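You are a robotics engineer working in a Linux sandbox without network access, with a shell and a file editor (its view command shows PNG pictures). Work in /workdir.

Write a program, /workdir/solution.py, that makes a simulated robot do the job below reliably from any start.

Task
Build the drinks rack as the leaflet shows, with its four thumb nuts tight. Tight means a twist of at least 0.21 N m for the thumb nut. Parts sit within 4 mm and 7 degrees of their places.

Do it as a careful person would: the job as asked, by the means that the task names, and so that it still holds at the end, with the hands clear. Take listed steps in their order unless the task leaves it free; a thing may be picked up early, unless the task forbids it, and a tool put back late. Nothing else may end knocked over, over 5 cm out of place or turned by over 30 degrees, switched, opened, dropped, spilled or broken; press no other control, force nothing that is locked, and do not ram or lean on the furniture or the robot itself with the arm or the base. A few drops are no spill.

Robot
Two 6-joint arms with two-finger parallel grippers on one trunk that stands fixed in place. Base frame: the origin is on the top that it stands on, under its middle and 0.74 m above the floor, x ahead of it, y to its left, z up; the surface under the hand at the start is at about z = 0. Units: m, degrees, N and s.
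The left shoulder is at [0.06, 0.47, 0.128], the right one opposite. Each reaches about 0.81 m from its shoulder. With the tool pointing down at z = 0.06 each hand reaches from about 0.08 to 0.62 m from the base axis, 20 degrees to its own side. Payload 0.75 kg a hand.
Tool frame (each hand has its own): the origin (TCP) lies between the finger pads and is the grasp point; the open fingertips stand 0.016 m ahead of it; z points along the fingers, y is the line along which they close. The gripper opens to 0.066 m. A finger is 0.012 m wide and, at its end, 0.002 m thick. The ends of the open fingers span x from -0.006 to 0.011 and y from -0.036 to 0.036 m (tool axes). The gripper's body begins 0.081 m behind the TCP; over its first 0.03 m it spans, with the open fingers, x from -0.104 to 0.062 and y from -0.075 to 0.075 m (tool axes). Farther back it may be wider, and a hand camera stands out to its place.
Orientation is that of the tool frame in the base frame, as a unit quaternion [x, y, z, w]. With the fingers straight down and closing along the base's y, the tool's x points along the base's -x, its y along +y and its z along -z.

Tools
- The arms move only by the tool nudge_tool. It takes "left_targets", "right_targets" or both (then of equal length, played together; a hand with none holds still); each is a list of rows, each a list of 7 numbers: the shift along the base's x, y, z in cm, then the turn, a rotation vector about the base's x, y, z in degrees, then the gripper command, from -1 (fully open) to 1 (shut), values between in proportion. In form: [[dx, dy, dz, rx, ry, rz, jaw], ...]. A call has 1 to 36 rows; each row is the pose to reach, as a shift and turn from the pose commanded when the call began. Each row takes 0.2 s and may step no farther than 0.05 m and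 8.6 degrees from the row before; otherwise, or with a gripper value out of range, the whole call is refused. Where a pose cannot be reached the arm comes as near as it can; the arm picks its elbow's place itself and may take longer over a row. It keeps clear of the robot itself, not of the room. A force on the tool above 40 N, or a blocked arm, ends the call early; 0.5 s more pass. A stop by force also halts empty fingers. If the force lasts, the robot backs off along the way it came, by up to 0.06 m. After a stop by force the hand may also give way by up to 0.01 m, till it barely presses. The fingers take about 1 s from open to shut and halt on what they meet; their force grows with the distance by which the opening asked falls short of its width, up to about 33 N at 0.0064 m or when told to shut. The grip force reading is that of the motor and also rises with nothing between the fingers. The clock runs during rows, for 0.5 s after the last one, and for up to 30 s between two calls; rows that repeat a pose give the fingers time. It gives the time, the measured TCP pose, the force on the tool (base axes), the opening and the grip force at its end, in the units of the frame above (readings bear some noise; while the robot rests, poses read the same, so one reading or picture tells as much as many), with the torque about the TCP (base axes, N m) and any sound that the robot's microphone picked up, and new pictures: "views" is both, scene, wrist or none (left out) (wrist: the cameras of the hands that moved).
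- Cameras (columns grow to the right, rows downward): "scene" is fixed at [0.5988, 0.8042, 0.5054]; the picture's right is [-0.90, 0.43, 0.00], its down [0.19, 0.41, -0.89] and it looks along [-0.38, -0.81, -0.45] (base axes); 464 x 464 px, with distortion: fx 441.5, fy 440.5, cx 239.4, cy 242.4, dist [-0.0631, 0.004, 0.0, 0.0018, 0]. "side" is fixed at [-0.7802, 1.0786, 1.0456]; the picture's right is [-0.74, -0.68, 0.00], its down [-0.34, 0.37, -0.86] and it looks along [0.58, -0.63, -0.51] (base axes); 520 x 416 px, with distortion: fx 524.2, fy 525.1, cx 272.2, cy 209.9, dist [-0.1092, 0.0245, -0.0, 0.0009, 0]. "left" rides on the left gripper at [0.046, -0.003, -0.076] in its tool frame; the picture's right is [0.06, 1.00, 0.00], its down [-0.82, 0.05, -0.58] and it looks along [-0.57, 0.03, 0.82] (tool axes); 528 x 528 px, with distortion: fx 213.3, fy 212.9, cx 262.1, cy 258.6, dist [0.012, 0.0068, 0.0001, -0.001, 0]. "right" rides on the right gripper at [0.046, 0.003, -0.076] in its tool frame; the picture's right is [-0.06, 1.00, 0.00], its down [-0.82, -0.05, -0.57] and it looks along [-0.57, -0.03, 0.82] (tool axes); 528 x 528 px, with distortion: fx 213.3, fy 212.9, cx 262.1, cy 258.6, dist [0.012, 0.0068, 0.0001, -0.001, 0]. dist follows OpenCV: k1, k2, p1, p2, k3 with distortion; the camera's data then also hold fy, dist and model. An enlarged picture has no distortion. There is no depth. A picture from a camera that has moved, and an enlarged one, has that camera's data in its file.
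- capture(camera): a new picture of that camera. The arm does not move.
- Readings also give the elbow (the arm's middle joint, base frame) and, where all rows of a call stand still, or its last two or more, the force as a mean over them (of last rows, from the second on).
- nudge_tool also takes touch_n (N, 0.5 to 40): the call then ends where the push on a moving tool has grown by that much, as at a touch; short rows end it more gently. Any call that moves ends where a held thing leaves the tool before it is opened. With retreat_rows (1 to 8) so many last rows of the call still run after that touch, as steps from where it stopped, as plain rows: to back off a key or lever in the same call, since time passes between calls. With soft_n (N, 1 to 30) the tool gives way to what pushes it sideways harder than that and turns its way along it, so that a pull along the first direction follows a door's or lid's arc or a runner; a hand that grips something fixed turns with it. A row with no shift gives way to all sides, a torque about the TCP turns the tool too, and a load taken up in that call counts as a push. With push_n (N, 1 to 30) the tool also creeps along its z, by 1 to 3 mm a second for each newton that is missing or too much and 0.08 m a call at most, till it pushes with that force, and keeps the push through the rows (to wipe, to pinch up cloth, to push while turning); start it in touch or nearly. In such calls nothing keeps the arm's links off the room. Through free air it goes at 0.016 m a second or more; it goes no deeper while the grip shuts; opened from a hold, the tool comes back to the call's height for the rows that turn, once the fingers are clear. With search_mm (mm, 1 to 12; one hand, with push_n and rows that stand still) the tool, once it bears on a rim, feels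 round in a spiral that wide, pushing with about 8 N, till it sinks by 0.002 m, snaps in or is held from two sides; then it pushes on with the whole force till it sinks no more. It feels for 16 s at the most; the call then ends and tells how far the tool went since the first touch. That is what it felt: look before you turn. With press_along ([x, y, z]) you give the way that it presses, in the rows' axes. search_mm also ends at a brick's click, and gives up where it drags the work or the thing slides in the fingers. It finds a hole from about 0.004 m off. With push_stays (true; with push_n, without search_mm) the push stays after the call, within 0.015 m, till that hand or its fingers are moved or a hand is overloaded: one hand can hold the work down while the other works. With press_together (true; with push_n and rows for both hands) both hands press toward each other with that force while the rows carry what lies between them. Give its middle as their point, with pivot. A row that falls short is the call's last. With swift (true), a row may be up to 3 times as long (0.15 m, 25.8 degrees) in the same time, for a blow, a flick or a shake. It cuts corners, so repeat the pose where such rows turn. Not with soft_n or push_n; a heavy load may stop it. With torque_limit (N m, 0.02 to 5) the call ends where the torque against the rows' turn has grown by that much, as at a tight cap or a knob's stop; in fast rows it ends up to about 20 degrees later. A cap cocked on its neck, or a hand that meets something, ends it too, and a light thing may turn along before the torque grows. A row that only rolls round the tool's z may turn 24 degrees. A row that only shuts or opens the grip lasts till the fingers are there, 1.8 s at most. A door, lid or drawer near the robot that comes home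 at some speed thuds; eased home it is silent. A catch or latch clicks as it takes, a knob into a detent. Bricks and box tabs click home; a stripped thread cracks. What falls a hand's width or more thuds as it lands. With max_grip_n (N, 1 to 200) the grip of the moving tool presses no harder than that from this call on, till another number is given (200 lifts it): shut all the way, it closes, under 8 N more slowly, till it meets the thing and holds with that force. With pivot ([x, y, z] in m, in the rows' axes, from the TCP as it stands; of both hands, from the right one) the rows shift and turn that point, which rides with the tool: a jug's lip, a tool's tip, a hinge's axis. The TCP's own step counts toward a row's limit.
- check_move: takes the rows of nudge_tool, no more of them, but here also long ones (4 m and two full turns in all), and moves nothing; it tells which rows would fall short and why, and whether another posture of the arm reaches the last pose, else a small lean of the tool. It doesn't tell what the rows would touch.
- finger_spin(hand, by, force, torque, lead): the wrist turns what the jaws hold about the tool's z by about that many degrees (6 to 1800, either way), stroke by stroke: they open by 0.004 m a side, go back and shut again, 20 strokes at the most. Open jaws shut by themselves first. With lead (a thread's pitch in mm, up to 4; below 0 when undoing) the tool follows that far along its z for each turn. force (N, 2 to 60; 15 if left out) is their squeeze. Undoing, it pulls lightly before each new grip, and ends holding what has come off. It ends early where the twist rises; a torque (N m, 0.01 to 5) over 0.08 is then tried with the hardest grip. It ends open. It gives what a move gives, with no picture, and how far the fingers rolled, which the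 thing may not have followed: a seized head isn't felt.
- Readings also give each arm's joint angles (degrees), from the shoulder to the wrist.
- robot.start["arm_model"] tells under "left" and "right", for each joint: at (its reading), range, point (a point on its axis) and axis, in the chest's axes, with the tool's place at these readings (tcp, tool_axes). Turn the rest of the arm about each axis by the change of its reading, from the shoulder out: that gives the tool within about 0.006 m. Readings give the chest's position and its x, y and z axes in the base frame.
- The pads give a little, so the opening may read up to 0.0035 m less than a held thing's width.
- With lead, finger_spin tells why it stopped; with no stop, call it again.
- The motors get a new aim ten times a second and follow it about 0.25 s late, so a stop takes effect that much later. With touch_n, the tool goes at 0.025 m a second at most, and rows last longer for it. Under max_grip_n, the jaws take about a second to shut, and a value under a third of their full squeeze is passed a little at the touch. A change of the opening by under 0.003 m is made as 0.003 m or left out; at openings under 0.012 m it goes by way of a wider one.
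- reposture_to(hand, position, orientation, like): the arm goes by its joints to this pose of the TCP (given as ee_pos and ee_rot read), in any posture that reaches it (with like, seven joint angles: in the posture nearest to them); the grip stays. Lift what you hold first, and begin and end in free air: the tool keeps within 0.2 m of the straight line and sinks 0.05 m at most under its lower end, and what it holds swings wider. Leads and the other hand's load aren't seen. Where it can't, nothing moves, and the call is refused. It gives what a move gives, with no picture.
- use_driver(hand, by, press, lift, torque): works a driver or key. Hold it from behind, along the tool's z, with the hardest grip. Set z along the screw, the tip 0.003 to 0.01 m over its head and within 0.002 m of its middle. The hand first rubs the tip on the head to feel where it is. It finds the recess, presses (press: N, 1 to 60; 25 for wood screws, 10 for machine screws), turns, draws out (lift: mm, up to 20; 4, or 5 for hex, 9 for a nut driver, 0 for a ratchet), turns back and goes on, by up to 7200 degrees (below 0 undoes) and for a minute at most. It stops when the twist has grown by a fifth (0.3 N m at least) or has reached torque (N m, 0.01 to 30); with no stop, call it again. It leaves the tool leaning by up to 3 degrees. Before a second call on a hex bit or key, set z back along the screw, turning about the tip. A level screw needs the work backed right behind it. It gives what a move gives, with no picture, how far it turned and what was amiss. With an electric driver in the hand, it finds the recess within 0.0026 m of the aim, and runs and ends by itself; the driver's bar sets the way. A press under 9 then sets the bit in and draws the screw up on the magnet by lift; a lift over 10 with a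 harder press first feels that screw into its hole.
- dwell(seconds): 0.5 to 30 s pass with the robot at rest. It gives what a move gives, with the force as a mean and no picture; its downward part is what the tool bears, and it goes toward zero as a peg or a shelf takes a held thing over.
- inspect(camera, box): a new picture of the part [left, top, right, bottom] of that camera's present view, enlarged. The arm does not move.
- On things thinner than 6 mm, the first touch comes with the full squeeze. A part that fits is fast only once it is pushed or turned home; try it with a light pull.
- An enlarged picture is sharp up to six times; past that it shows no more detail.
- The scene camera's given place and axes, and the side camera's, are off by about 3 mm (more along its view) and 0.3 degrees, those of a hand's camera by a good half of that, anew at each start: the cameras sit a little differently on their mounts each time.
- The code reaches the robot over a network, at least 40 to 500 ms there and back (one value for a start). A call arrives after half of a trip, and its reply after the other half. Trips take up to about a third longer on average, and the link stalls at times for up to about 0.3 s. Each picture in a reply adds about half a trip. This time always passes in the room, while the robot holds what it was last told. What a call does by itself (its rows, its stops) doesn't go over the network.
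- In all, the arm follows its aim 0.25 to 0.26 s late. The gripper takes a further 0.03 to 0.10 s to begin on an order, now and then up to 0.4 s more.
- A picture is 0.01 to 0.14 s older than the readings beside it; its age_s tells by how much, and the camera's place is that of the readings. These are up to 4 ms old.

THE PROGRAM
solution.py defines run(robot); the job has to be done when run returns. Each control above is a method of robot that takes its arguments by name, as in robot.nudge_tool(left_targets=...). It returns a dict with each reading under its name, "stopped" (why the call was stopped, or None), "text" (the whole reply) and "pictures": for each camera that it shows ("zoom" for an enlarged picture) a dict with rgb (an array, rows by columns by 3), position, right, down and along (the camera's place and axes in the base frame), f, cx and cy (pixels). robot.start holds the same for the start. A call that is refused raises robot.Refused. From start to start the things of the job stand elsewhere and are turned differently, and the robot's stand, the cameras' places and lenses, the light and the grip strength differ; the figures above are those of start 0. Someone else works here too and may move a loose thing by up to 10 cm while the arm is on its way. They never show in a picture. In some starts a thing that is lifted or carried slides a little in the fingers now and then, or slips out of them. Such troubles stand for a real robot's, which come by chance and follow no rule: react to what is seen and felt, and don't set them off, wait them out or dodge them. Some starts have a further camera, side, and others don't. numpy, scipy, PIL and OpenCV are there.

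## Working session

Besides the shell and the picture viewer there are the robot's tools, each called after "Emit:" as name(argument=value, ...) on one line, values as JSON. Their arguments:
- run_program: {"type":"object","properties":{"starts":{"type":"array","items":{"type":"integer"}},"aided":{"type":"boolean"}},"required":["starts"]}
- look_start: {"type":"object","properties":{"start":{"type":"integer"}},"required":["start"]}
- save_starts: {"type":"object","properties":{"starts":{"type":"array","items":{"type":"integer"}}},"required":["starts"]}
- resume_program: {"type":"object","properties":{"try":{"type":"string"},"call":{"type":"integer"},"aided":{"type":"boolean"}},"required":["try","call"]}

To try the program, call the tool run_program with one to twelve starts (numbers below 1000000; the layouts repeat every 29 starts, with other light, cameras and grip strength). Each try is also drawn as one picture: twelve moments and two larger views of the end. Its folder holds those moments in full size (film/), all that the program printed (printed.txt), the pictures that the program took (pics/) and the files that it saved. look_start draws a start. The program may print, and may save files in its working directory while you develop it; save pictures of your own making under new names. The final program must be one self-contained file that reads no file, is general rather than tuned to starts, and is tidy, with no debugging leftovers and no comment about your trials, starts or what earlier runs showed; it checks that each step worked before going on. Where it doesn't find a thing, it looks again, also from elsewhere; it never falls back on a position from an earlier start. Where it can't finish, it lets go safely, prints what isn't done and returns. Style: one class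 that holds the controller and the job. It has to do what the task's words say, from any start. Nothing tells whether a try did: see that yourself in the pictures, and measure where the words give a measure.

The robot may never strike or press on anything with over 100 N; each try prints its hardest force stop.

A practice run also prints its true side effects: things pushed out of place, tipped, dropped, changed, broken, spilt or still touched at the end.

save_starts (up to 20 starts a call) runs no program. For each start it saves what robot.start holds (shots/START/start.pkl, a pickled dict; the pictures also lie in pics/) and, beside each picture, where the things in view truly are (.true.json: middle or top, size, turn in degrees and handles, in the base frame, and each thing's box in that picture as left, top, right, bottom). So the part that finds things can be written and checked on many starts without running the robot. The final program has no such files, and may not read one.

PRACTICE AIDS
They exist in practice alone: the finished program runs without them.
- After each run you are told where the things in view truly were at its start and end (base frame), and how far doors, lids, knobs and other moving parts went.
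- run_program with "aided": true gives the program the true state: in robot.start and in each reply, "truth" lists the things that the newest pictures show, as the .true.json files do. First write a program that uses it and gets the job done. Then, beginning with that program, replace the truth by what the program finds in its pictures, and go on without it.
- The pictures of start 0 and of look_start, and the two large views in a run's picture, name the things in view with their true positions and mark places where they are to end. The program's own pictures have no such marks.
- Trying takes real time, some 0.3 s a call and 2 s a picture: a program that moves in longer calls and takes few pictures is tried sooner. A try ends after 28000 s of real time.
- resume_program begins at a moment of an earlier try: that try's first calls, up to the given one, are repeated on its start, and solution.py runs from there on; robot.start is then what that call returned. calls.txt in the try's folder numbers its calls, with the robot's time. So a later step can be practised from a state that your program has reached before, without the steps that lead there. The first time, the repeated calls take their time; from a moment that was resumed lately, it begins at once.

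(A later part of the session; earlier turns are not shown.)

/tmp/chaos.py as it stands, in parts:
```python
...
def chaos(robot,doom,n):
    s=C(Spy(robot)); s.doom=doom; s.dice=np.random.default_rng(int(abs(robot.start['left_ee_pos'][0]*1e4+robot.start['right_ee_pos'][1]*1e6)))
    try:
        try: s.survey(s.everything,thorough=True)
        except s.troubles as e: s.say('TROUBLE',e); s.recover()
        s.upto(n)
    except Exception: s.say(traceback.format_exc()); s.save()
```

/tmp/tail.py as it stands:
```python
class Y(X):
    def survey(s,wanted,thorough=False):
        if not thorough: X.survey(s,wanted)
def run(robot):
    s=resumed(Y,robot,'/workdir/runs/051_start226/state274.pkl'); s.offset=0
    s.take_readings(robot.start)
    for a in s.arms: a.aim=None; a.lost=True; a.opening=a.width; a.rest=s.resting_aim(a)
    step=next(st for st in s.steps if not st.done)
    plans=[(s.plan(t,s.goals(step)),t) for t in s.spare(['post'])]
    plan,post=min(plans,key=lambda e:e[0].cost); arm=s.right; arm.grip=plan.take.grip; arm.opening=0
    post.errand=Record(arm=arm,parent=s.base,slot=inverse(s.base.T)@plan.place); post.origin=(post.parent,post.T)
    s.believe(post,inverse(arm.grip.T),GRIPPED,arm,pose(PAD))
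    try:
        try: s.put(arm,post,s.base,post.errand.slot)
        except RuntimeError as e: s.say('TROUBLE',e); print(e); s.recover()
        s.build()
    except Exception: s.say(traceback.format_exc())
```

```bash
cd /workdir && cp tmp/final_050.py solution.py; R=runs/055_start226; grep -v "score\|lined up" $R/out.txt | cut -c1-170 | head -30; c=$(grep TRACED $R/out.txt | head -1 | awk '{print $2}'); grep " $c " $R/out.txt | grep "post score" | awk '{print $7"/"$9, $3}' | sort -r | head -14 | tr '\n' ' '
```

```text
 438.9 #4   TRUTH post est-true [-5.98 54.03 35.95] yaw 0.6 tilt 0.1 46
 438.9 #4   in hand [0. 0. 0. 0. 0. 0.]
 447.3 #8   TRACED False [60.19 -0.15  9.06 -0.07 45.46 -0.71]
 447.3 #8 TROUBLE the post has swung in the fingers
 478.1 #12   TRUTH post est-true [-0.11  8.26 -0.15] yaw 0.8 tilt 0.5 1
 478.1 #12   in hand [57.85 -0.29  9.99 -0.35 45.19 -0.75]
 483.0 #16   entered [-0.21 -0.73 21.83 -0.04  0.13 -0.03] [-0.1, 0.7, 1.5]
 485.3 #17   seated [-1.12 -0.02  0.73  0.36  0.15 -0.24] [-0.5, -0.5, 8.7]
 485.3 #19   TRUTH post est-true [-0.13  8.26  0.03] yaw 1.7 tilt 0.6 1
 485.3 #19   in hand [57.77 -0.22 10.59 -0.67 44.65 -0.94]
 485.3 #19   short [-0.35 -0.13  0.03  0.53 -0.32  0.09]
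 490.8 #23   TRUTH post est-true [0.05 8.29 0.29] yaw 2.2 tilt 0.4 0
 490.8 #23   placed [-0.56  0.11  0.27  0.01 -0.38  0.54]
 490.8 #23 PLAN post right right tilt 30 0.02 1.9 False [ 494.6  -244.69    8.29] [299.05 135.75  18.06]
 501.7 #26   TRUTH post est-true [-0.36  8.2  -0.02] yaw 2.2 tilt 0.0 0
 510.1 #32   gripped 0.0192 31.6 [ 0.95  1.17  0.53  0.25 -0.11  0.06]
 513.1 #35   TRUTH post est-true [ 0.32  8.42 -0.74] yaw 1.9 tilt 1.3 1
 513.1 #35   in hand [ 0.74  0.09  0.52  0.61  0.29 -0.79]
 520.3 #38   TRUTH post est-true [-5.12  6.12 -0.57] yaw 1.8 tilt 0.6 1
 520.3 #38   in hand [ 1.1   0.09 -0.29  0.69 -0.23 -0.66]
 529.2 #46   entered [-0.32  0.89 23.29  0.21  0.08  0.12] [4.9, 8.6, 0.5]
 531.5 #47   seated [-0.32  0.24  2.64  0.08 -1.01  0.53] [0.2, 1.0, -0.2]
 531.5 #49   TRUTH post est-true [-4.84  5.71 -0.73] yaw 1.0 tilt 0.8 1
 531.5 #49   in hand [ 0.98  0.08  0.17  0.53 -0.59 -0.64]
 531.5 #49   short [-0.14 -0.18  2.22  0.31 -0.78  0.65]
 537.1 #53   TRUTH post est-true [-4.79  5.86 -0.44] yaw 0.6 tilt 0.3 0
 537.1 #53   placed [ 0.45  0.08 -0.49 -0.02  0.26  0.25]
 537.1 #53 SAVED 53
 537.1 #53 PLAN post right right tilt 0 0.02 0.0 False [ 496.54 -418.84    8.03] [ 412.91 -153.95   17.98]
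 542.4 #55   TRUTH post est-true [1.35 8.09 0.02] yaw 0.9 tilt 0.1 0
0.72/170 pic99 0.72/168 pic99 0.70/164 pic99 0.51/178 pic99 0.50/167 pic99 0.49/172 pic99 0.49/168 pic99 0.44/191 pic99 0.43/190 pic99 0.37/188 pic99 0.36/156 pic99 0.34/188 pic99 0.32/185 pic99 0.32/185 pic99 
```

```bash
cd /workdir && sed -e 's/f=s.dice.uniform(0,1)\*\*1.5/f=s.dice.uniform(.7,1)/' -e 's/    doom=(); now=None/    doom=(); now=None; troubles=(Exception,)/' /tmp/chaos.py > /tmp/chaos2.py && cat /tmp/chaos2.py > /tmp/tail.py && cat >> /tmp/tail.py <<'E'
def run(robot): chaos(robot,[6,8],10)
E
python3 dev/build.py debug /tmp/tail.py; cat dev/tr.sh
```

```text
#!/bin/bash
for d in "$@"; do echo "== $d"; grep -E "DROPPING|TROUBLE|FAILED|PINCH|pinched|Error|GONE|ASTRAY|STEP DONE.* [2-9]$|STEP DONE.* 1[0-9]$" $d/out.txt | cut -c1-130 | awk '{k=$0; sub(/^ *[0-9.]+ #[0-9]+ /,"",k); if(k==p){c++}else{if(c)print "      x" c+1; print; c=0}; p=k} END{if(c)print "      x" c+1}' | grep -v "slipped out" ; done
```

Emit:
run_program(starts=[1,2,5,9,13,18], aided=true)

```text
start 1: the program ran to its end; ended at 878 s after 511 calls; force stops 0; side effects: none; picture: runs/056_start1/film.png
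truly, at the start (base frame, m): upper deck middle [0.354, 0.259, 0.015], turned -2.0 degrees; rack post middle [0.495, -0.253, 0.091], turned -90.0 degrees; bay divider middle [0.295, -0.262, 0.033], turned -90.0 degrees; rack post middle [0.495, -0.311, 0.091], turned -90.0 degrees; bay divider middle [0.295, -0.314, 0.033], turned -90.0 degrees; rack post middle [0.495, -0.369, 0.091], turned -90.0 degrees; bay divider middle [0.295, -0.366, 0.033], turned -90.0 degrees; rack post middle [0.495, -0.427, 0.091], turned -90.0 degrees; bay divider middle [0.295, -0.418, 0.033], turned -90.0 degrees; red bay tag middle [0.499, -0.127, 0.015], turned 140.0 degrees; orange bay tag middle [0.476, 0.129, 0.015], turned 36.0 degrees; yellow bay tag middle [0.213, -0.037, 0.015], turned -84.0 degrees; green bay tag middle [0.471, 0.075, 0.015], turned 52.0 degrees; blue bay tag middle [0.126, 0.002, 0.015], turned 57.0 degrees; purple bay tag middle [0.239, -0.12, 0.015], turned 140.0 degrees; drinks sign middle [0.405, -0.34, 0.038], turned -90.0 degrees
truly, at the end (base frame, m): upper deck middle [0.354, 0.259, 0.015], turned -2.0 degrees; rack post middle [0.304, -0.16, 0.101], turned 180.0 degrees; bay divider middle [0.295, -0.262, 0.033], turned -90.0 degrees; rack post middle [0.416, 0.13, 0.101], turned 90.0 degrees; bay divider middle [0.295, -0.314, 0.033], turned -90.0 degrees; rack post middle [0.304, 0.13, 0.101], turned 180.0 degrees; bay divider middle [0.362, -0.056, 0.043], turned -90.0 degrees; rack post middle [0.416, -0.16, 0.101], turned -90.0 degrees; bay divider middle [0.362, 0.028, 0.043], turned -90.0 degrees; red bay tag middle [0.11, 0.003, 0.015], turned -89.0 degrees; orange bay tag middle [0.139, -0.056, 0.015], turned -90.0 degrees;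 yellow bay tag middle [0.213, -0.037, 0.015], turned -84.0 degrees; green bay tag middle [0.297, 0.071, 0.033], turned 90.0 degrees; blue bay tag middle [0.297, -0.015, 0.033], turned 90.0 degrees; purple bay tag middle [0.297, -0.101, 0.033], turned 90.0 degrees; drinks sign middle [0.405, -0.34, 0.038], turned -90.0 degrees

start 2: the program ran to its end; ended at 916 s after 516 calls; force stops 0; side effects: none; picture: runs/056_start2/film.png
truly, at the start (base frame, m): upper deck middle [0.372, 0.294, 0.015], turned -2.0 degrees; rack post middle [0.495, -0.253, 0.091], turned -90.0 degrees; bay divider middle [0.295, -0.262, 0.033], turned -90.0 degrees; rack post middle [0.495, -0.311, 0.091], turned -90.0 degrees; bay divider middle [0.295, -0.314, 0.033], turned -90.0 degrees; rack post middle [0.495, -0.369, 0.091], turned -90.0 degrees; bay divider middle [0.295, -0.366, 0.033], turned -90.0 degrees; rack post middle [0.495, -0.427, 0.091], turned -90.0 degrees; bay divider middle [0.295, -0.418, 0.033], turned -90.0 degrees; red bay tag middle [0.181, -0.188, 0.015], turned 141.0 degrees; orange bay tag middle [0.121, -0.029, 0.015], turned 97.0 degrees; yellow bay tag middle [0.482, 0.014, 0.015], turned -10.0 degrees; green bay tag middle [0.088, 0.069, 0.015], turned -104.0 degrees; blue bay tag middle [0.324, -0.467, 0.015], turned -15.0 degrees; purple bay tag middle [0.477, -0.047, 0.015], turned -103.0 degrees; drinks sign middle [0.405, -0.34, 0.038], turned -90.0 degrees
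truly, at the end (base frame, m): upper deck middle [0.372, 0.294, 0.015], turned -2.0 degrees; rack post middle [0.416, 0.13, 0.101], turned 0.0 degrees; bay divider middle [0.295, -0.262, 0.033], turned -90.0 degrees; rack post middle [0.304, -0.16, 0.101], turned 90.0 degrees; bay divider middle [0.295, -0.314, 0.033], turned -90.0 degrees; rack post middle [0.304, 0.13, 0.101], turned -180.0 degrees; bay divider middle [0.362, -0.058, 0.043], turned -90.0 degrees; rack post middle [0.416, -0.16, 0.101], turned -90.0 degrees; bay divider middle [0.362, 0.028, 0.043], turned -90.0 degrees; red bay tag middle [0.181, -0.188, 0.015], turned 141.0 degrees; orange bay tag middle [0.121, -0.029, 0.015], turned 97.0 degrees; yellow bay tag middle [0.2, -0.033, 0.015], turned -60.0 degrees; green bay tag middle [0.297, 0.071, 0.033], turned -90.0 degrees; blue bay tag middle [0.297, -0.015, 0.033], turned 90.0 degrees; purple bay tag middle [0.297, -0.101, 0.033], turned -90.0 degrees; drinks sign middle [0.405, -0.34, 0.038], turned -90.0 degrees

start 5: the program ran to its end; ended at 805 s after 485 calls; force stops 0; side effects: none; picture: runs/056_start5/film.png
truly, at the start (base frame, m): upper deck middle [0.343, 0.265, 0.015], turned -3.0 degrees; rack post middle [0.495, -0.253, 0.091], turned -90.0 degrees; bay divider middle [0.295, -0.262, 0.033], turned -90.0 degrees; rack post middle [0.495, -0.311, 0.091], turned -90.0 degrees; bay divider middle [0.295, -0.314, 0.033], turned -90.0 degrees; rack post middle [0.495, -0.369, 0.091], turned -90.0 degrees; bay divider middle [0.295, -0.366, 0.033], turned -90.0 degrees; rack post middle [0.495, -0.427, 0.091], turned -90.0 degrees; bay divider middle [0.295, -0.418, 0.033], turned -90.0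 degrees; red bay tag middle [0.13, -0.367, 0.015], turned 141.0 degrees; orange bay tag middle [0.129, -0.119, 0.015], turned -174.0 degrees; yellow bay tag middle [0.182, -0.012, 0.015], turned -79.0 degrees; green bay tag middle [0.495, 0.018, 0.015], turned 72.0 degrees; blue bay tag middle [0.203, -0.066, 0.015], turned -97.0 degrees; purple bay tag middle [0.471, -0.049, 0.015], turned -130.0 degrees; drinks sign middle [0.405, -0.34, 0.038], turned -90.0 degrees
truly, at the end (base frame, m): upper deck middle [0.343, 0.265, 0.015], turned -3.0 degrees; rack post middle [0.416, 0.13, 0.101], turned 0.0 degrees; bay divider middle [0.293, -0.285, 0.021], turned -94.0 degrees; rack post middle [0.304, -0.16, 0.101], turned 180.0 degrees; bay divider middle [0.295, -0.32, 0.032], turned -90.0 degrees; rack post middle [0.304, 0.13, 0.101], turned 0.0 degrees; bay divider middle [0.362, -0.058, 0.043], turned -90.0 degrees; rack post middle [0.416, -0.16, 0.101], turned -90.0 degrees; bay divider middle [0.362, 0.026, 0.043], turned -90.0 degrees; red bay tag middle [0.13, -0.367, 0.015], turned 141.0 degrees; orange bay tag middle [0.129, -0.119, 0.015], turned -174.0 degrees; yellow bay tag middle [0.182, -0.012, 0.015], turned -79.0 degrees; green bay tag middle [0.297, 0.071, 0.033], turned 90.0 degrees; blue bay tag middle [0.297, -0.015, 0.033], turned -90.0 degrees; drinks sign middle [0.405, -0.34, 0.038], turned -90.0 degrees; thumb nut middle [0.091, 0.079, 0.008], turned 41.0 degrees

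start 9: the program ran to its end; ended at 950 s after 587 calls; force stops 0; side effects: none; picture: runs/056_start9/film.png
truly, at the start (base frame, m): upper deck middle [0.365, 0.28, 0.015], turned 0.0 degrees; rack post middle [0.495, -0.253, 0.091], turned -90.0 degrees; bay divider middle [0.295, -0.262, 0.033], turned -90.0 degrees; rack post middle [0.495, -0.311, 0.091], turned -90.0 degrees; bay divider middle [0.295, -0.314, 0.033], turned -90.0 degrees; rack post middle [0.495, -0.369, 0.091], turned -90.0 degrees; bay divider middle [0.295, -0.366, 0.033], turned -90.0 degrees; rack post middle [0.495, -0.427, 0.091], turned -90.0 degrees; bay divider middle [0.295, -0.418, 0.033], turned -90.0 degrees; red bay tag middle [0.143, -0.034, 0.015], turned -9.0 degrees; orange bay tag middle [0.482, 0.064, 0.015], turned -86.0 degrees; yellow bay tag middle [0.244, 0.066, 0.015], turned -88.0 degrees; green bay tag middle [0.371, 0.5, 0.015], turned -166.0 degrees; blue bay tag middle [0.505, -0.076, 0.015], turned 164.0 degrees; purple bay tag middle [0.113, -0.293, 0.015], turned 117.0 degrees; drinks sign middle [0.405, -0.34, 0.038], turned -90.0 degrees
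truly, at the end (base frame, m): upper deck middle [0.365, 0.28, 0.015], turned 0.0 degrees; rack post middle [0.304, 0.13, 0.101], turned 0.0 degrees; bay divider middle [0.296, -0.283, 0.017], turned 90.0 degrees; rack post middle [0.416, 0.13, 0.101], turned 90.0 degrees; bay divider middle [0.295, -0.32, 0.032], turned -90.0 degrees; rack post middle [0.304, -0.16, 0.101], turned 0.0 degrees; bay divider middle [0.362, -0.058, 0.043], turned -90.0 degrees; rack post middle [0.416, -0.16, 0.101], turned -90.0 degrees; bay divider middle [0.362, 0.028, 0.043], turned -90.0 degrees; red bay tag middle [0.143, -0.034, 0.015], turned -9.0 degrees; orange bay tag middle [0.232, -0.004, 0.015], turned -60.0 degrees; yellow bay tag middle [0.244, 0.066, 0.015], turned -88.0 degrees; green bay tag middle [0.297, 0.071, 0.033], turned 90.0 degrees; blue bay tag middle [0.297, -0.015, 0.033], turned -90.0 degrees; purple bay tag middle [0.297, -0.101, 0.033], turned 90.0 degrees; drinks sign middle [0.405, -0.34, 0.038], turned -90.0 degrees

start 13: the program ran to its end; ended at 778 s after 450 calls; force stops 0; side effects: none; picture: runs/056_start13/film.png
truly, at the start (base frame, m): upper deck middle [0.365, 0.28, 0.015], turned 0.0 degrees; rack post middle [0.495, -0.253, 0.091], turned -90.0 degrees; bay divider middle [0.295, -0.262, 0.033], turned -90.0 degrees; rack post middle [0.495, -0.311, 0.091], turned -90.0 degrees; bay divider middle [0.295, -0.314, 0.033], turned -90.0 degrees; rack post middle [0.495, -0.369, 0.091], turned -90.0 degrees; bay divider middle [0.295, -0.366, 0.033], turned -90.0 degrees; rack post middle [0.495, -0.427, 0.091], turned -90.0 degrees; bay divider middle [0.295, -0.418, 0.033], turned -90.0 degrees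; red bay tag middle [0.146, 0.105, 0.015], turned 108.0 degrees; orange bay tag middle [0.154, 0.004, 0.015], turned 2.0 degrees; yellow bay tag middle [0.191, -0.319, 0.015], turned 177.0 degrees; green bay tag middle [0.24, 0.055, 0.015], turned 12.0 degrees; blue bay tag middle [0.493, -0.176, 0.015], turned -45.0 degrees; purple bay tag middle [0.189, -0.111, 0.015], turned 37.0 degrees; drinks sign middle [0.405, -0.34, 0.038], turned -90.0 degrees
truly, at the end (base frame, m): upper deck middle [0.365, 0.28, 0.015], turned 0.0 degrees; rack post middle [0.304, -0.16, 0.101], turned 180.0 degrees; bay divider middle [0.295, -0.273, 0.033], turned -90.0 degrees; rack post middle [0.416, 0.13, 0.101], turned 90.0 degrees; bay divider middle [0.295, -0.314, 0.033], turned -90.0 degrees; rack post middle [0.304, 0.13, 0.101], turned -89.0 degrees; bay divider middle [0.362, -0.058, 0.043], turned -90.0 degrees; rack post middle [0.416, -0.16, 0.101], turned -90.0 degrees; bay divider middle [0.362, 0.028, 0.043], turned -90.0 degrees; red bay tag middle [0.146, 0.105, 0.015], turned 108.0 degrees; orange bay tag middle [0.154, 0.004, 0.015], turned 2.0 degrees; yellow bay tag middle [0.191, -0.319, 0.015], turned 177.0 degrees; green bay tag middle [0.297, 0.071, 0.033], turned -90.0 degrees; blue bay tag middle [0.297, -0.015, 0.033], turned 90.0 degrees; purple bay tag middle [0.297, -0.101, 0.033], turned 90.0 degrees; drinks sign middle [0.413, -0.341, 0.037], turned -90.0 degrees

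start 18: the program ran to its end; ended at 871 s after 472 calls; force stops 0; side effects: none; picture: runs/056_start18/film.png
truly, at the start (base frame, m): upper deck middle [0.353, 0.228, 0.015], turned 0.0 degrees; rack post middle [0.495, -0.303, 0.091], turned -90.0 degrees; bay divider middle [0.295, -0.312, 0.033], turned -90.0 degrees; rack post middle [0.495, -0.361, 0.091], turned -90.0 degrees; bay divider middle [0.295, -0.364, 0.033], turned -90.0 degrees; rack post middle [0.495, -0.419, 0.091], turned -90.0 degrees; bay divider middle [0.295, -0.416, 0.033], turned -90.0 degrees; rack post middle [0.495, -0.477, 0.091], turned -90.0 degrees; bay divider middle [0.295, -0.468, 0.033], turned -90.0 degrees; red bay tag middle [0.169, -0.16, 0.015], turned 32.0 degrees; orange bay tag middle [0.214, -0.201, 0.015], turned -105.0 degrees; yellow bay tag middle [0.477, 0.038, 0.015], turned 0.0 degrees; green bay tag middle [0.495, -0.139, 0.015], turned 148.0 degrees; blue bay tag middle [0.198, -0.462, 0.015], turned 124.0 degrees; purple bay tag middle [0.147, -0.234, 0.015], turned -58.0 degrees; drinks sign middle [0.405, -0.39, 0.038], turned -90.0 degrees
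truly, at the end (base frame, m): upper deck middle [0.353, 0.228, 0.015], turned 0.0 degrees; rack post middle [0.416, 0.08, 0.101], turned 90.0 degrees; bay divider middle [0.295, -0.312, 0.033], turned -90.0 degrees; rack post middle [0.304, -0.21, 0.101], turned 0.0 degrees; bay divider middle [0.295, -0.364, 0.033], turned -90.0 degrees; rack post middle [0.416, -0.21, 0.101], turned -90.0 degrees; bay divider middle [0.362, -0.108, 0.043], turned -90.0 degrees; rack post middle [0.304, 0.08, 0.101], turned 180.0 degrees; bay divider middle [0.362, -0.022, 0.043], turned -90.0 degrees; red bay tag middle [0.169, -0.16, 0.015], turned 32.0 degrees; orange bay tag middle [0.214, -0.201, 0.015], turned -105.0 degrees; yellow bay tag middle [0.179, -0.028, 0.015], turned -90.0 degrees; green bay tag middle [0.297, 0.021, 0.033], turned -90.0 degrees; blue bay tag middle [0.297, -0.065, 0.033], turned 91.0 degrees; purple bay tag middle [0.297, -0.151, 0.033], turned -90.0 degrees; drinks sign middle [0.405, -0.39, 0.038], turned -90.0 degrees
```

```bash
cd /workdir; cp tmp/final_050.py solution.py; dev/tr.sh runs/056_start*; grep -h "TRACED\|marks" runs/056_start*/out.txt | cut -c1-120
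```

```text
== runs/056_start1
 520.6 #322 DROPPING post 0.95 [313.22 118.16  77.4 ]
 656.0 #387 STEP DONE 6 post 2
 722.2 #432 DROPPING post 0.72 [ 347.73 -217.06  114.89]
 841.0 #494 STEP DONE 8 post 2
== runs/056_start13
 420.8 #266 DROPPING post 0.79 [426.9   23.65  89.36]
 512.5 #313 STEP DONE 6 post 2
 573.9 #351 DROPPING post 0.75 [ 343.29 -184.12   87.31]
 615.2 #367 PINCH post right 0 0.058 2.4 [ 0.22 -0.02  0.01]
 633.9 #375   pinched 0.0198 [-1.89 -0.02 -0.31  0.11  0.55 -0.51]
 745.0 #434 STEP DONE 8 post 3
== runs/056_start18
 524.7 #303 DROPPING post 0.77 [ 461.05 -107.26  143.28]
 630.8 #360 STEP DONE 6 post 2
 702.4 #402 DROPPING post 0.82 [ 321.73 -222.98   73.21]
 836.8 #458 STEP DONE 8 post 2
== runs/056_start2
 548.8 #336 DROPPING post 0.94 [339.35 110.47  80.23]
 684.6 #403 STEP DONE 6 post 2
 751.8 #444 DROPPING post 0.85 [ 333.26 -168.63   71.29]
 887.1 #503 STEP DONE 8 post 2
== runs/056_start5
 412.3 #287 DROPPING post 0.96 [320.76 113.57  81.94]
 438.4 #301 TROUBLE the fingers missed the post
 447.9 #306 TROUBLE the post is not where it was
 563.6 #365 STEP DONE 6 post 4
 620.0 #402 DROPPING post 0.75 [ 349.46 -180.27   72.  ]
 743.2 #462 STEP DONE 8 post 2
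== runs/056_start9
 447.4 #308 DROPPING post 0.89 [318.77 106.08  83.25]
 576.2 #376 STEP DONE 6 post 2
 643.9 #422 DROPPING post 0.92 [ 314.32 -166.95   77.85]
      x2
 854.3 #532 STEP DONE 8 post 3
 873.6 #537 TROUBLE the green tag does not sit in its place
 924.3 #572 STEP DONE 0 green 2
 949.5 #587 STEP DONE 9 check 2
 555.1 #334   marks 0.97 18 [391.33  59.38  30.36] [ 0.82 -0.56  0.08]
 561.9 #336   marks 0.97 18 [409.1   50.38  32.5 ] [-0.81  0.58  0.01]
 730.0 #437   marks 0.97 18 [ 343.17 -129.58   28.38] [ 0.28 -0.96 -0.06]
 736.7 #439   marks 0.98 18 [ 350.56 -143.63   24.56] [ 0.15 -0.98  0.09]
 435.2 #272   marks 0.51 0 [ 469.13 -229.59   49.91] [ 0.55 -0.83 -0.09]
 440.6 #274   marks 0.47 0 [510.75  24.5    4.02] [ 0.68 -0.74 -0.04]
 448.6 #277   marks 0.62 0 [ 465.8  -242.99   71.91] [ 0.85 -0.51  0.14]
 456.2 #279   marks 0.48 0 [324.1   54.87  26.82] [-0.04 -0.81  0.58]
 470.1 #284   marks 0.52 0 [482.99  31.54   7.37] [-0.9  -0.13 -0.41]
 533.0 #308   marks 0.48 0 [388.11 -33.14  56.97] [ 0.22  0.1  -0.97]
 539.4 #310   marks 0.97 18 [ 484.34 -170.82   11.02] [ 0.37 -0.93 -0.01]
 786.6 #429   marks 0.77 18 [ 229.15 -282.29   19.11] [0.94 0.35 0.01]
 778.6 #455   marks 0.77 6 [ 390.29 -288.45   92.53] [ 0.09 -0.98 -0.15]
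 784.2 #457   marks 0.63 0 [ 415.36 -186.96   69.6 ] [0.22 0.97 0.06]
 794.0 #460   marks 0.74 3 [ 411.27 -295.9    43.48] [-0.01 -0.97 -0.24]
 799.4 #462   marks 0.56 0 [ 421.56 -296.6    75.14] [0.39 0.83 0.41]
 814.2 #467   marks 0.56 0 [273.67 377.47  46.67] [ 1.   -0.07  0.04]
 819.6 #469   marks 0.47 0 [384.24 152.73  21.31] [-0.7   0.01  0.72]
 835.8 #474   marks 0.78 12 [ 359.92 -151.86   45.61] [0.24 0.25 0.94]
 475.3 #314   marks 0.59 0 [331.01  89.53  55.22] [ 0.18 -0.98  0.12]
 483.8 #316   marks 0.85 18 [329.09  42.44  97.8 ] [-0.52  0.84 -0.14]
 480.1 #320   marks 0.65 0 [315.44  49.65  27.31] [-0.26 -0.94  0.23]
 484.8 #322   marks 0.96 18 [315.23  40.28  38.15] [-0.16 -0.97  0.16]
 669.4 #433   marks 0.32 0 [478.02 170.12  32.19] [ 0.64  0.69 -0.35]
 673.3 #435   marks 0.52 0 [479.7  173.53  36.19] [ 0.12  0.71 -0.7 ]
 680.5 #438   marks 0.47 0 [405.3  157.51  15.71] [-0.93  0.26  0.26]
 694.3 #443   marks 0.51 0 [ 295.55 -243.1    43.51] [-0.49  0.87 -0.03]
 702.5 #446   marks 0.79 18 [ 289.79 -214.77    9.38] [-0.54  0.83 -0.08]
 736.6 #467   marks 0.29 0 [ 402.12 -156.72   82.74] [0.9  0.43 0.1 ]
 739.9 #469   marks 0.38 0 [ 398.13 -156.33  109.34] [ 0.61  0.24 -0.75]
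 749.9 #472   marks 0.45 0 [333.77 160.09  21.54] [ 0.99 -0.12 -0.08]
 763.9 #477   marks 0.49 0 [ 309.3  -172.82   50.8 ] [-0.14  0.89 -0.44]
```

```bash
cd /workdir && md5sum solution.py tmp/final_050.py && ls dev tmp | head -100 && ls runs | tail -20
```

```text
e661e0fcc59b1e535da4ffebfa656853  solution.py
e661e0fcc59b1e535da4ffebfa656853  tmp/final_050.py
dev:
Pdeck.pkl
__pycache__
arm.py
brief.sh
build.py
cal1.py
cal2.py
cal3.py
cal4.py
cal5.py
cm.py
core.py
deckway.py
devlog.py
dry.py
ed.py
explib.py
eyes.py
fake.py
fr.py
gauges.py
geo.py
geo2.py
geo3.py
geom.py
head.txt
job.py
kin.py
lint.py
models.py
montage.py
nuts.py
ov.py
pics.py
plan.py
reach.py
replay.py
rs.py
rs2.py
search.py
shapes.py
sight.py
sim.py
skills.py
slides.py
stats.py
t1.py
t_.py
tab.py
tile.py
tp.py
tr.sh
vis.py

tmp:
a0.png
a1.png
cal3_010_start0.pkl
cal3_010_start10.pkl
cal3_010_start3.pkl
cal_010_start0.pkl
cal_010_start10.pkl
cal_010_start3.pkl
dev_018
dev_024
dev_026
dev_031
dev_038
dev_039
dev_043
dev_045
dev_046
dev_047
dev_050
final_050.py
l.txt
m_left_0.png
m_left_12.png
m_left_24.png
m_right_0.png
m_right_12.png
m_right_24.png
m_scene_0.png
m_scene_12.png
m_scene_24.png
m_side_0.png
m_side_12.png
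m_side_24.png
n.py
rows0.pkl
rows6.pkl
sim0
sim16
sim3
sim5
solution_048_debug.py
sv0.pkl
sv1.pkl
sv10.pkl
050_start220
050_start221
050_start222
050_start223
050_start224
050_start225
050_start226
050_start227
051_start226
052_start226
053_start226
054_start226
055_start226
056_start1
056_start13
056_start18
056_start2
056_start5
056_start9
dry
```

```bash
cd /workdir && diff -ru tmp/dev_050 dev -x __pycache__ | head -600
```

```text
diff -ru -x __pycache__ tmp/dev_050/core.py dev/core.py
--- tmp/dev_050/core.py	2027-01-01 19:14:07.925523212 +0000
+++ dev/core.py	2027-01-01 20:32:58.064263658 +0000
@@ -103,6 +103,11 @@
         thing.last, thing.T, thing.parent = self.where(thing), None, None
         thing.fallen |= bool(fallen)
 
+    @staticmethod
+    def distrust(thing):
+        """Drops where a fallen part seemed to lie, so that it is sought anew from where it fell."""
+        thing.T, thing.parent, thing.fallen = None, None, True
+
     def held(self, arm):
         return next((thing for thing in self.things if thing.parent is arm), None)
 
Only in dev: gauges.py
diff -ru -x __pycache__ tmp/dev_050/geom.py dev/geom.py
--- tmp/dev_050/geom.py	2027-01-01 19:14:07.923278630 +0000
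+++ dev/geom.py	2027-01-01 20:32:58.050264498 +0000
@@ -1,7 +1,7 @@
 from contextlib import suppress
 from functools import cache
 from heapq import heappop, heappush
-from itertools import islice, product, takewhile, zip_longest
+from itertools import chain, islice, product, takewhile, zip_longest
 from types import SimpleNamespace as Record
 
 import cv2
diff -ru -x __pycache__ tmp/dev_050/job.py dev/job.py
--- tmp/dev_050/job.py	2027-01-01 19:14:07.924048721 +0000
+++ dev/job.py	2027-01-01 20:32:58.065635709 +0000
@@ -87,6 +87,9 @@
             if self.move_aside(group[self.random.integers(len(group))]):
                 return
         else:
+            for thing in filter(self.out_of_order, spare):
+                if thing.last is not None:
+                    self.distrust(thing)
             raise RuntimeError(f'the {name_of(step)} is out of reach')
         plan, thing = min(plans, key=lambda entry: entry[0].cost)
         self.carry(thing, plan, None if plan.halt else step.parent)
@@ -149,7 +152,7 @@
             thing = self.held(arm)
             try:
                 if thing is not None:
-                    self.put(arm, thing, *thing.origin)
+                    self.put(arm, thing, *self.refuge(arm, thing))
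             except Exception as trouble:
                 self.log('TROUBLE in recovery', trouble)
                 print(f'The {name_of(thing)} cannot be put back: {trouble}.')
Only in dev: pics.py
diff -ru -x __pycache__ tmp/dev_050/plan.py dev/plan.py
--- tmp/dev_050/plan.py	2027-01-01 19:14:07.922968900 +0000
+++ dev/plan.py	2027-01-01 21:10:30.907902637 +0000
@@ -66,23 +66,31 @@
     return grips
 
 
-def loose_grips(kind, T, floor, skews=(0,)):
-    """Grips from above on a part that lies at T in any way, with the fingertips just over the floor."""
+def loose_grips(kind, T, floor, square=True):
+    """Grips from above on a part that lies at T in any way, with the fingertips just over the floor.
+
+    One that is not square to the part turns it as the fingers shut, by the grip's `settling`."""
     low, high = SHAPES[kind].boxes[0]
     middle, corners = apply(T, (low + high) / 2), apply(T, SHAPES[kind].corners)
     ways = [UP, -UP] + [spin(2, yaw * DEG)[0] for yaw in range(0, 360, 30 if kind == 'nut' else 90)]
-    shifts, grips = (0,) if kind == 'nut' else (0, .28, -.28), []
+    skews, grips = (0,) if square else (0, 15, -15, 30, -30, 45), []
+    shifts = (0,) if kind == 'nut' else np.arange(-4, 5) / 10 if kind == 'post' and not square else (0, .28, -.28)
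     for way, skew, tilt, shift in product(ways, skews, (0, 20, -20, 35, -35, 50, -50), shifts):
-        closing = spin(2, skew * DEG) @ T[:3, :3] @ way
+        face = T[:3, :3] @ way
+        rolled = not square and .4 <= abs(face[2]) < .72
+        level = unit(face * [1, 1, not rolled])
+        closing = spin(2, skew * DEG) @ level
         width = np.ptp(corners @ closing)
         if width < FULL_OPEN - .004 and abs(closing[2]) < .4:
             across = unit(np.cross(closing, -UP))
             axes = np.c_[across, closing, np.cross(across, closing)] @ spin(1, tilt * DEG)
-            pad = middle + shift * across * (np.abs(across @ T[:3, :3]) @ (high - low))
+            pad = middle + shift * max((T[:3, :3] * (high - low)).T, key=lambda span: abs(span @ across))
             room = pad_height(tilt) + abs(closing[2]) * (width / 2 + .008) + 1.7 * MM
             pad[2] = max(pad[2], floor + room, corners[:, 2].min() + pad_height(tilt) + 1.7 * MM)
+            roll = unit(np.cross(face, level)) * np.arcsin(abs(face[2])) * rolled
             grips.append(Record(T=inverse(T) @ pose(pad - axes @ PAD, axes), width=width, tilt=tilt,
-                                cost=(tilt / 30) ** 2 + abs(shift) + abs(skew) / 10))
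+                                settling=inverse(T) @ twist(np.r_[0, 0, 0, roll], middle) @ T,
+                                cost=(tilt / 30) ** 2 + abs(shift) + abs(skew) / 10 + 2 * rolled))
     return grips
 
 
@@ -406,23 +414,42 @@
     def pinch(self, thing):
         """A grip, square or not, and a free spot to which a part can be taken with it; or None."""
         here, rooms = self.where(thing), {arm.name: self.obstacles(arm, [thing], both=False) for arm in self.arms}
-        top = max(np.r_[here[:3, :3].T, -here[:3, :3].T], key=lambda axis: axis[2])
-        rest = pose(axes=Rotation.align_vectors(UP, top)[0].as_matrix() @ here[:3, :3]) @ pose(-middle_of(thing))
-        halts = list(islice(self.halts(thing, raised(rest, -apply(rest, thing.shape.corners)[:, 2].min())), 120))
         floor = self.floor(apply(here, middle_of(thing)))
-        takes = self.options(thing, [here], loose_grips(thing.kind, here, floor, (0, 15, -15, 30, -30, 45)))
+        takes = self.options(thing, [here], loose_grips(thing.kind, here, floor, square=False))
         for take in takes:
             gap = self.guard_gap(take.arm, self.posture(take.arm, here @ take.grip.T), take.grip.width + .01)
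             take.cost += self.random.uniform(0, 3) + max(8 - gap / MM, 0)
+
+        @cache
+        def halts(*upward):
+            rest = pose(axes=Rotation.align_vectors(UP, here[:3, :3] @ upward)[0].as_matrix() @ here[:3, :3])
+            rest = rest @ pose(-middle_of(thing))
+            return list(islice(self.halts(thing, raised(rest, -apply(rest, thing.shape.corners)[:, 2].min())), 120))
+
+        upright = list(islice(self.halts(thing), 120))
         for take in sorted(takes, key=lambda take: take.cost):
-            arm, room = take.arm, rooms[take.arm.name]
-            take.opening = self.fits(arm, here @ take.grip.T, take.grip, Record(**vars(room) | dict(guarded=False)))
-            for k in self.random.permutation(len(halts)) if take.opening else ():
-                T, take.place = halts[k] @ take.grip.T, halts[k]
-                if self.strain(arm, T, thing.kind) < 3 and self.fits(arm, T, take.grip, room):
+            arm, room, grip = take.arm, rooms[take.arm.name], take.grip
+            take.opening = self.fits(arm, here @ grip.T, grip, Record(**vars(room) | dict(guarded=False)))
+            if take.opening is None:
+                continue
+            held, hand = inverse(grip.settling) @ grip.T, hand_balls(take.opening)[:, :3]
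+            lying = halts(*max(np.r_[np.eye(3), -np.eye(3)], key=(here @ grip.settling)[2, :3].dot))
+            for place in chain(*map(self.random.permutation, (lying, upright))):
+                lift = max(1.5 * MM - apply(place @ held, hand)[:, 2].min(), 0)
+                take.place, T = raised(place, lift), raised(place @ held, lift)
+                if lift < 7 * MM and self.strain(arm, T, thing.kind) < 3 and self.fits(arm, T, grip, room):
                     return take
         return None
 
+    def refuge(self, arm, thing):
+        """Where a held thing can be left as it now sits in the fingers: where it came from, or else at a halt."""
+        room = self.obstacles(arm, both=False)
+        for parent, slot in chain([thing.origin], ((None, T) for T in islice(self.halts(thing), 240))):
+            T = self.where(parent) @ slot @ inverse(thing.T)
+            if np.isfinite(self.strain(arm, T, thing.kind)) and self.fits(arm, T, arm.grip, room):
+                return parent, slot
+        return thing.origin
+
     def halts(self, thing, rest=None):
         """Free poses on the table where a thing can be left as it rests (upright), those between the arms first."""
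         if thing.kind in ('divider', 'sign') and rest is None:
diff -ru -x __pycache__ tmp/dev_050/search.py dev/search.py
--- tmp/dev_050/search.py	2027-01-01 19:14:07.922925320 +0000
+++ dev/search.py	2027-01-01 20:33:27.089239135 +0000
@@ -190,6 +190,28 @@
         self.log('  tumbled', thing.kind, len(clues), round(float(guess[1]), 3), apply(guess[0], middle_of(thing)) * 1000, guess[0][:3, 2])
         return guess
 
+    def marked_poses(self, clue):
+        """Poses at which a lying post's row of marks covers dark spots that nothing else accounts for."""
+        dark, eye, count = np.pad(clue.maps[..., 1] / .3, 1).clip(0, 1), clue.camera[:3, 3], 300000
+        inside = ((clue.spots[..., :2] > FIELD[0]) & (clue.spots[..., :2] < FIELD[1])).all(2)
+        spots = clue.spots[inside & (dark[1:-1, 1:-1] > .5)]
+        if not len(spots):
+            return []
+        spots, lifts = self.random.choice(spots, count), self.random.uniform(.01, .08, count)
+        spots += unit(eye - spots) * lifts[:, None]
+        ways = unit(self.random.normal(size=(count, 3)) * (1, 1, .2))
+        points = apply(inverse(clue.camera), spots[:, None] + ways[:, None] * np.arange(-5, 8)[:, None] * 10 * MM)
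+        pixels = points[..., :2] / points[..., 2:] * clue.f + clue.centre
+        columns, rows = np.clip(pixels + 1.5, 0, len(dark) - 1).astype(int).T
+        scores = dark[rows[1::2], columns[1::2]].mean(0) - dark[rows[::2], columns[::2]].mean(0) - 2 * lifts
+        poses = []
+        for k in takewhile(lambda k: scores[k] > .65, np.argsort(-scores)[:6]):
+            side = unit(np.cross(ways[k], eye - spots[k]))
+            axes = np.c_[np.cross(side, ways[k]), side, ways[k]]
+            poses += [pose(spots[k], axes @ spin(2, roll * DEG)) @ pose((-.01, 0, -.07)) for roll in (0, 35, -35)]
+        self.log('  marks', round(float(scores.max()), 2), len(poses), spots[scores.argmax()] * 1000, ways[scores.argmax()])
+        return poses
+
     def suppose(self, thing, view, T, deviations):
         """Sets a thing at T, where this view seems to show it, so that its error follows the camera's."""
         self.believe(thing, T, deviations)
diff -ru -x __pycache__ tmp/dev_050/skills.py dev/skills.py
--- tmp/dev_050/skills.py	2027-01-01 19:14:07.925617602 +0000
+++ dev/skills.py	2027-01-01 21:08:28.967752689 +0000
@@ -153,17 +153,19 @@
 
     def hunt(self, thing, clues):
         """Adds pictures from other sides until they agree on a fallen part's pose and its edges show there."""
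-        eye = None
+        eye, fewest = None, 160 if thing.kind == 'post' else 40
         while True:
             T, score = self.tumbled_guess(thing, clues)
-            self.believe(thing, T, doubts(3, 3, 5, 5))
+            marked = self.marked_poses(clues[-1]) if thing.kind == 'post' and score < .1 else []
+            T, *guesses = marked + [T] + [T @ S for S in ALIKE[thing.kind]]
+            self.believe(thing, T, doubts(4, 8, 8, 5) if marked else doubts(3, 3, 5, 5))
             if eye is not None and self.in_the_open(thing):
                 view = self.photograph(eye, self.corners(thing), .025)
-                if self.measure(view, thing, [T @ S for S in ALIKE[thing.kind]], least=.65, count=40):
+                if self.measure(view, thing, guesses, least=.65, count=fewest):
                     self.log('FOUND', thing.kind, apply(thing.T, middle_of(thing)) * 1000, thing.T[:3, 2])
                     self.log('check', thing)
                     return True
-            if score < .025 or len(clues) > 3:
+            if score < .025 and not marked or len(clues) > 3:
                 return False
             eye = self.nearest_arm(T[:3, 3] * (-1 if len(clues) == 3 and abs(T[1, 3]) < .2 else 1))
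             self.park(self.other(eye))
@@ -239,7 +241,7 @@
             self.loosen(thing, doubts(1.5, 1.5, 2, 2))
             view = self.photograph(eye, self.corners(thing))
             if not self.measure(view, thing, least=.5):
-                self.lose(thing)
+                self.distrust(thing)
                 raise RuntimeError(f'the {name_of(thing)} is not where it seemed to be')
             self.orient(view, thing)
             self.log('EXAMINED', thing.kind, apply(thing.T, middle_of(thing)) * 1000, thing.T[:3, 2])
@@ -247,7 +249,7 @@
         thing.fallen = False
 
     def gauge(self, arm, thing, view=None):
-        """Measures how a thing sits in the fingers, where it may have slid down."""
+        """Measures how a thing sits in the fingers, where it may have slid down. False if it doesn't show."""
         if view is None:
             view = self.photograph(arm, self.corners(thing), .02)
         self.loosen(thing, SLIDING, pose(PAD))
@@ -255,9 +257,25 @@
         lengths = dict(nut=(.006,), deck=(.007,)).get(thing.kind, (.007, .014, .021, .028))
         if thing is self.deck:
             self.loosen(thing, doubts(0, 0, .5, .5), pose(PAD))
-        self.measure(view, thing, [pose(down * length) @ thing.T for length in lengths], enough=.8)
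+        shown = self.measure(view, thing, [pose(down * length) @ thing.T for length in lengths], enough=.8)
         self.log('check', thing)
         self.log('  in hand', untwist(thing.T @ arm.grip.T, PAD) * U)
+        return shown
+
+    def trace_post(self, arm, post):
+        """Has the other hand look at a held post that shows badly: it may have slid far in the fingers, or swung."""
+        eye, before, astray = self.other(arm), post.T, post.astray
+        if self.watch(eye, post):
+            self.track(self.photograph(eye), self.base)
+            guesses = [twist(np.r_[0, 0, 0, 0, swing * DEG, 0], PAD) @ before @ pose(-length * MM * UP)
+                       for swing in sorted(range(-60, 61, 12), key=abs) for length in range(-20, 71, 10)]
+            view = self.photograph(eye, self.corners(post), .06)
+            astray &= not self.measure(view, post, guesses, least=.65, count=100, enough=.88)
+            self.log('  TRACED', astray, untwist(post.T @ arm.grip.T, PAD) * U)
+        if astray:
+            raise RuntimeError('the post does not show in the fingers')
+        if np.linalg.norm(turn_of(post.T @ inverse(before))) > 10 * DEG:
+            raise RuntimeError('the post has swung in the fingers')
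 
     def surroundings(self, parent, slot):
         """Points round a place on the rack."""
@@ -272,7 +290,8 @@
         if parent is not None and thing is not self.deck:
             self.track(self.photograph(arm, near, .03), parent)
         if eye is arm:
-            self.gauge(arm, thing)
+            if not self.gauge(arm, thing) and thing.kind == 'post' and parent is not None:
+                self.trace_post(arm, thing)
             return
         view = self.photograph(eye, np.r_[near, self.corners(thing)], .02)
         self.track(view, parent)
@@ -327,7 +346,7 @@
         grip.width = max(arm.width + MM, 5 * MM)
         if not self.holds(arm):
             raise RuntimeError(f'the fingers missed the {name_of(thing)}')
-        to_tool = inverse(self.where(arm))
+        to_tool, here = inverse(self.where(arm)), here @ grip.settling
         self.believe(thing, to_tool @ here, doubts(2, .5, 1, 10), arm, to_tool @ pose(here[:3, 3]))
         thing.origin, thing.errand = (None, here), None
         self.glide(arm, raised(self.where(arm), .04), free=False)
```

```bash
cd /workdir && python3 dev/build.py final && python3 dev/lint.py solution.py | grep -v "np.log\|U, _\|U @"; awk 'length>120' solution.py | head; wc solution.py; python3 -c "import ast;ast.parse(open('solution.py').read())"; cp solution.py tmp/final_057.py; rm -rf tmp/dev_057; mkdir tmp/dev_057; cp dev/*.py dev/head.txt tmp/dev_057/; md5sum solution.py
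```

```text
unread attrs []
  2373  16176 131227 solution.py
6438168bf558001b7af6bab0206536df  solution.py
```

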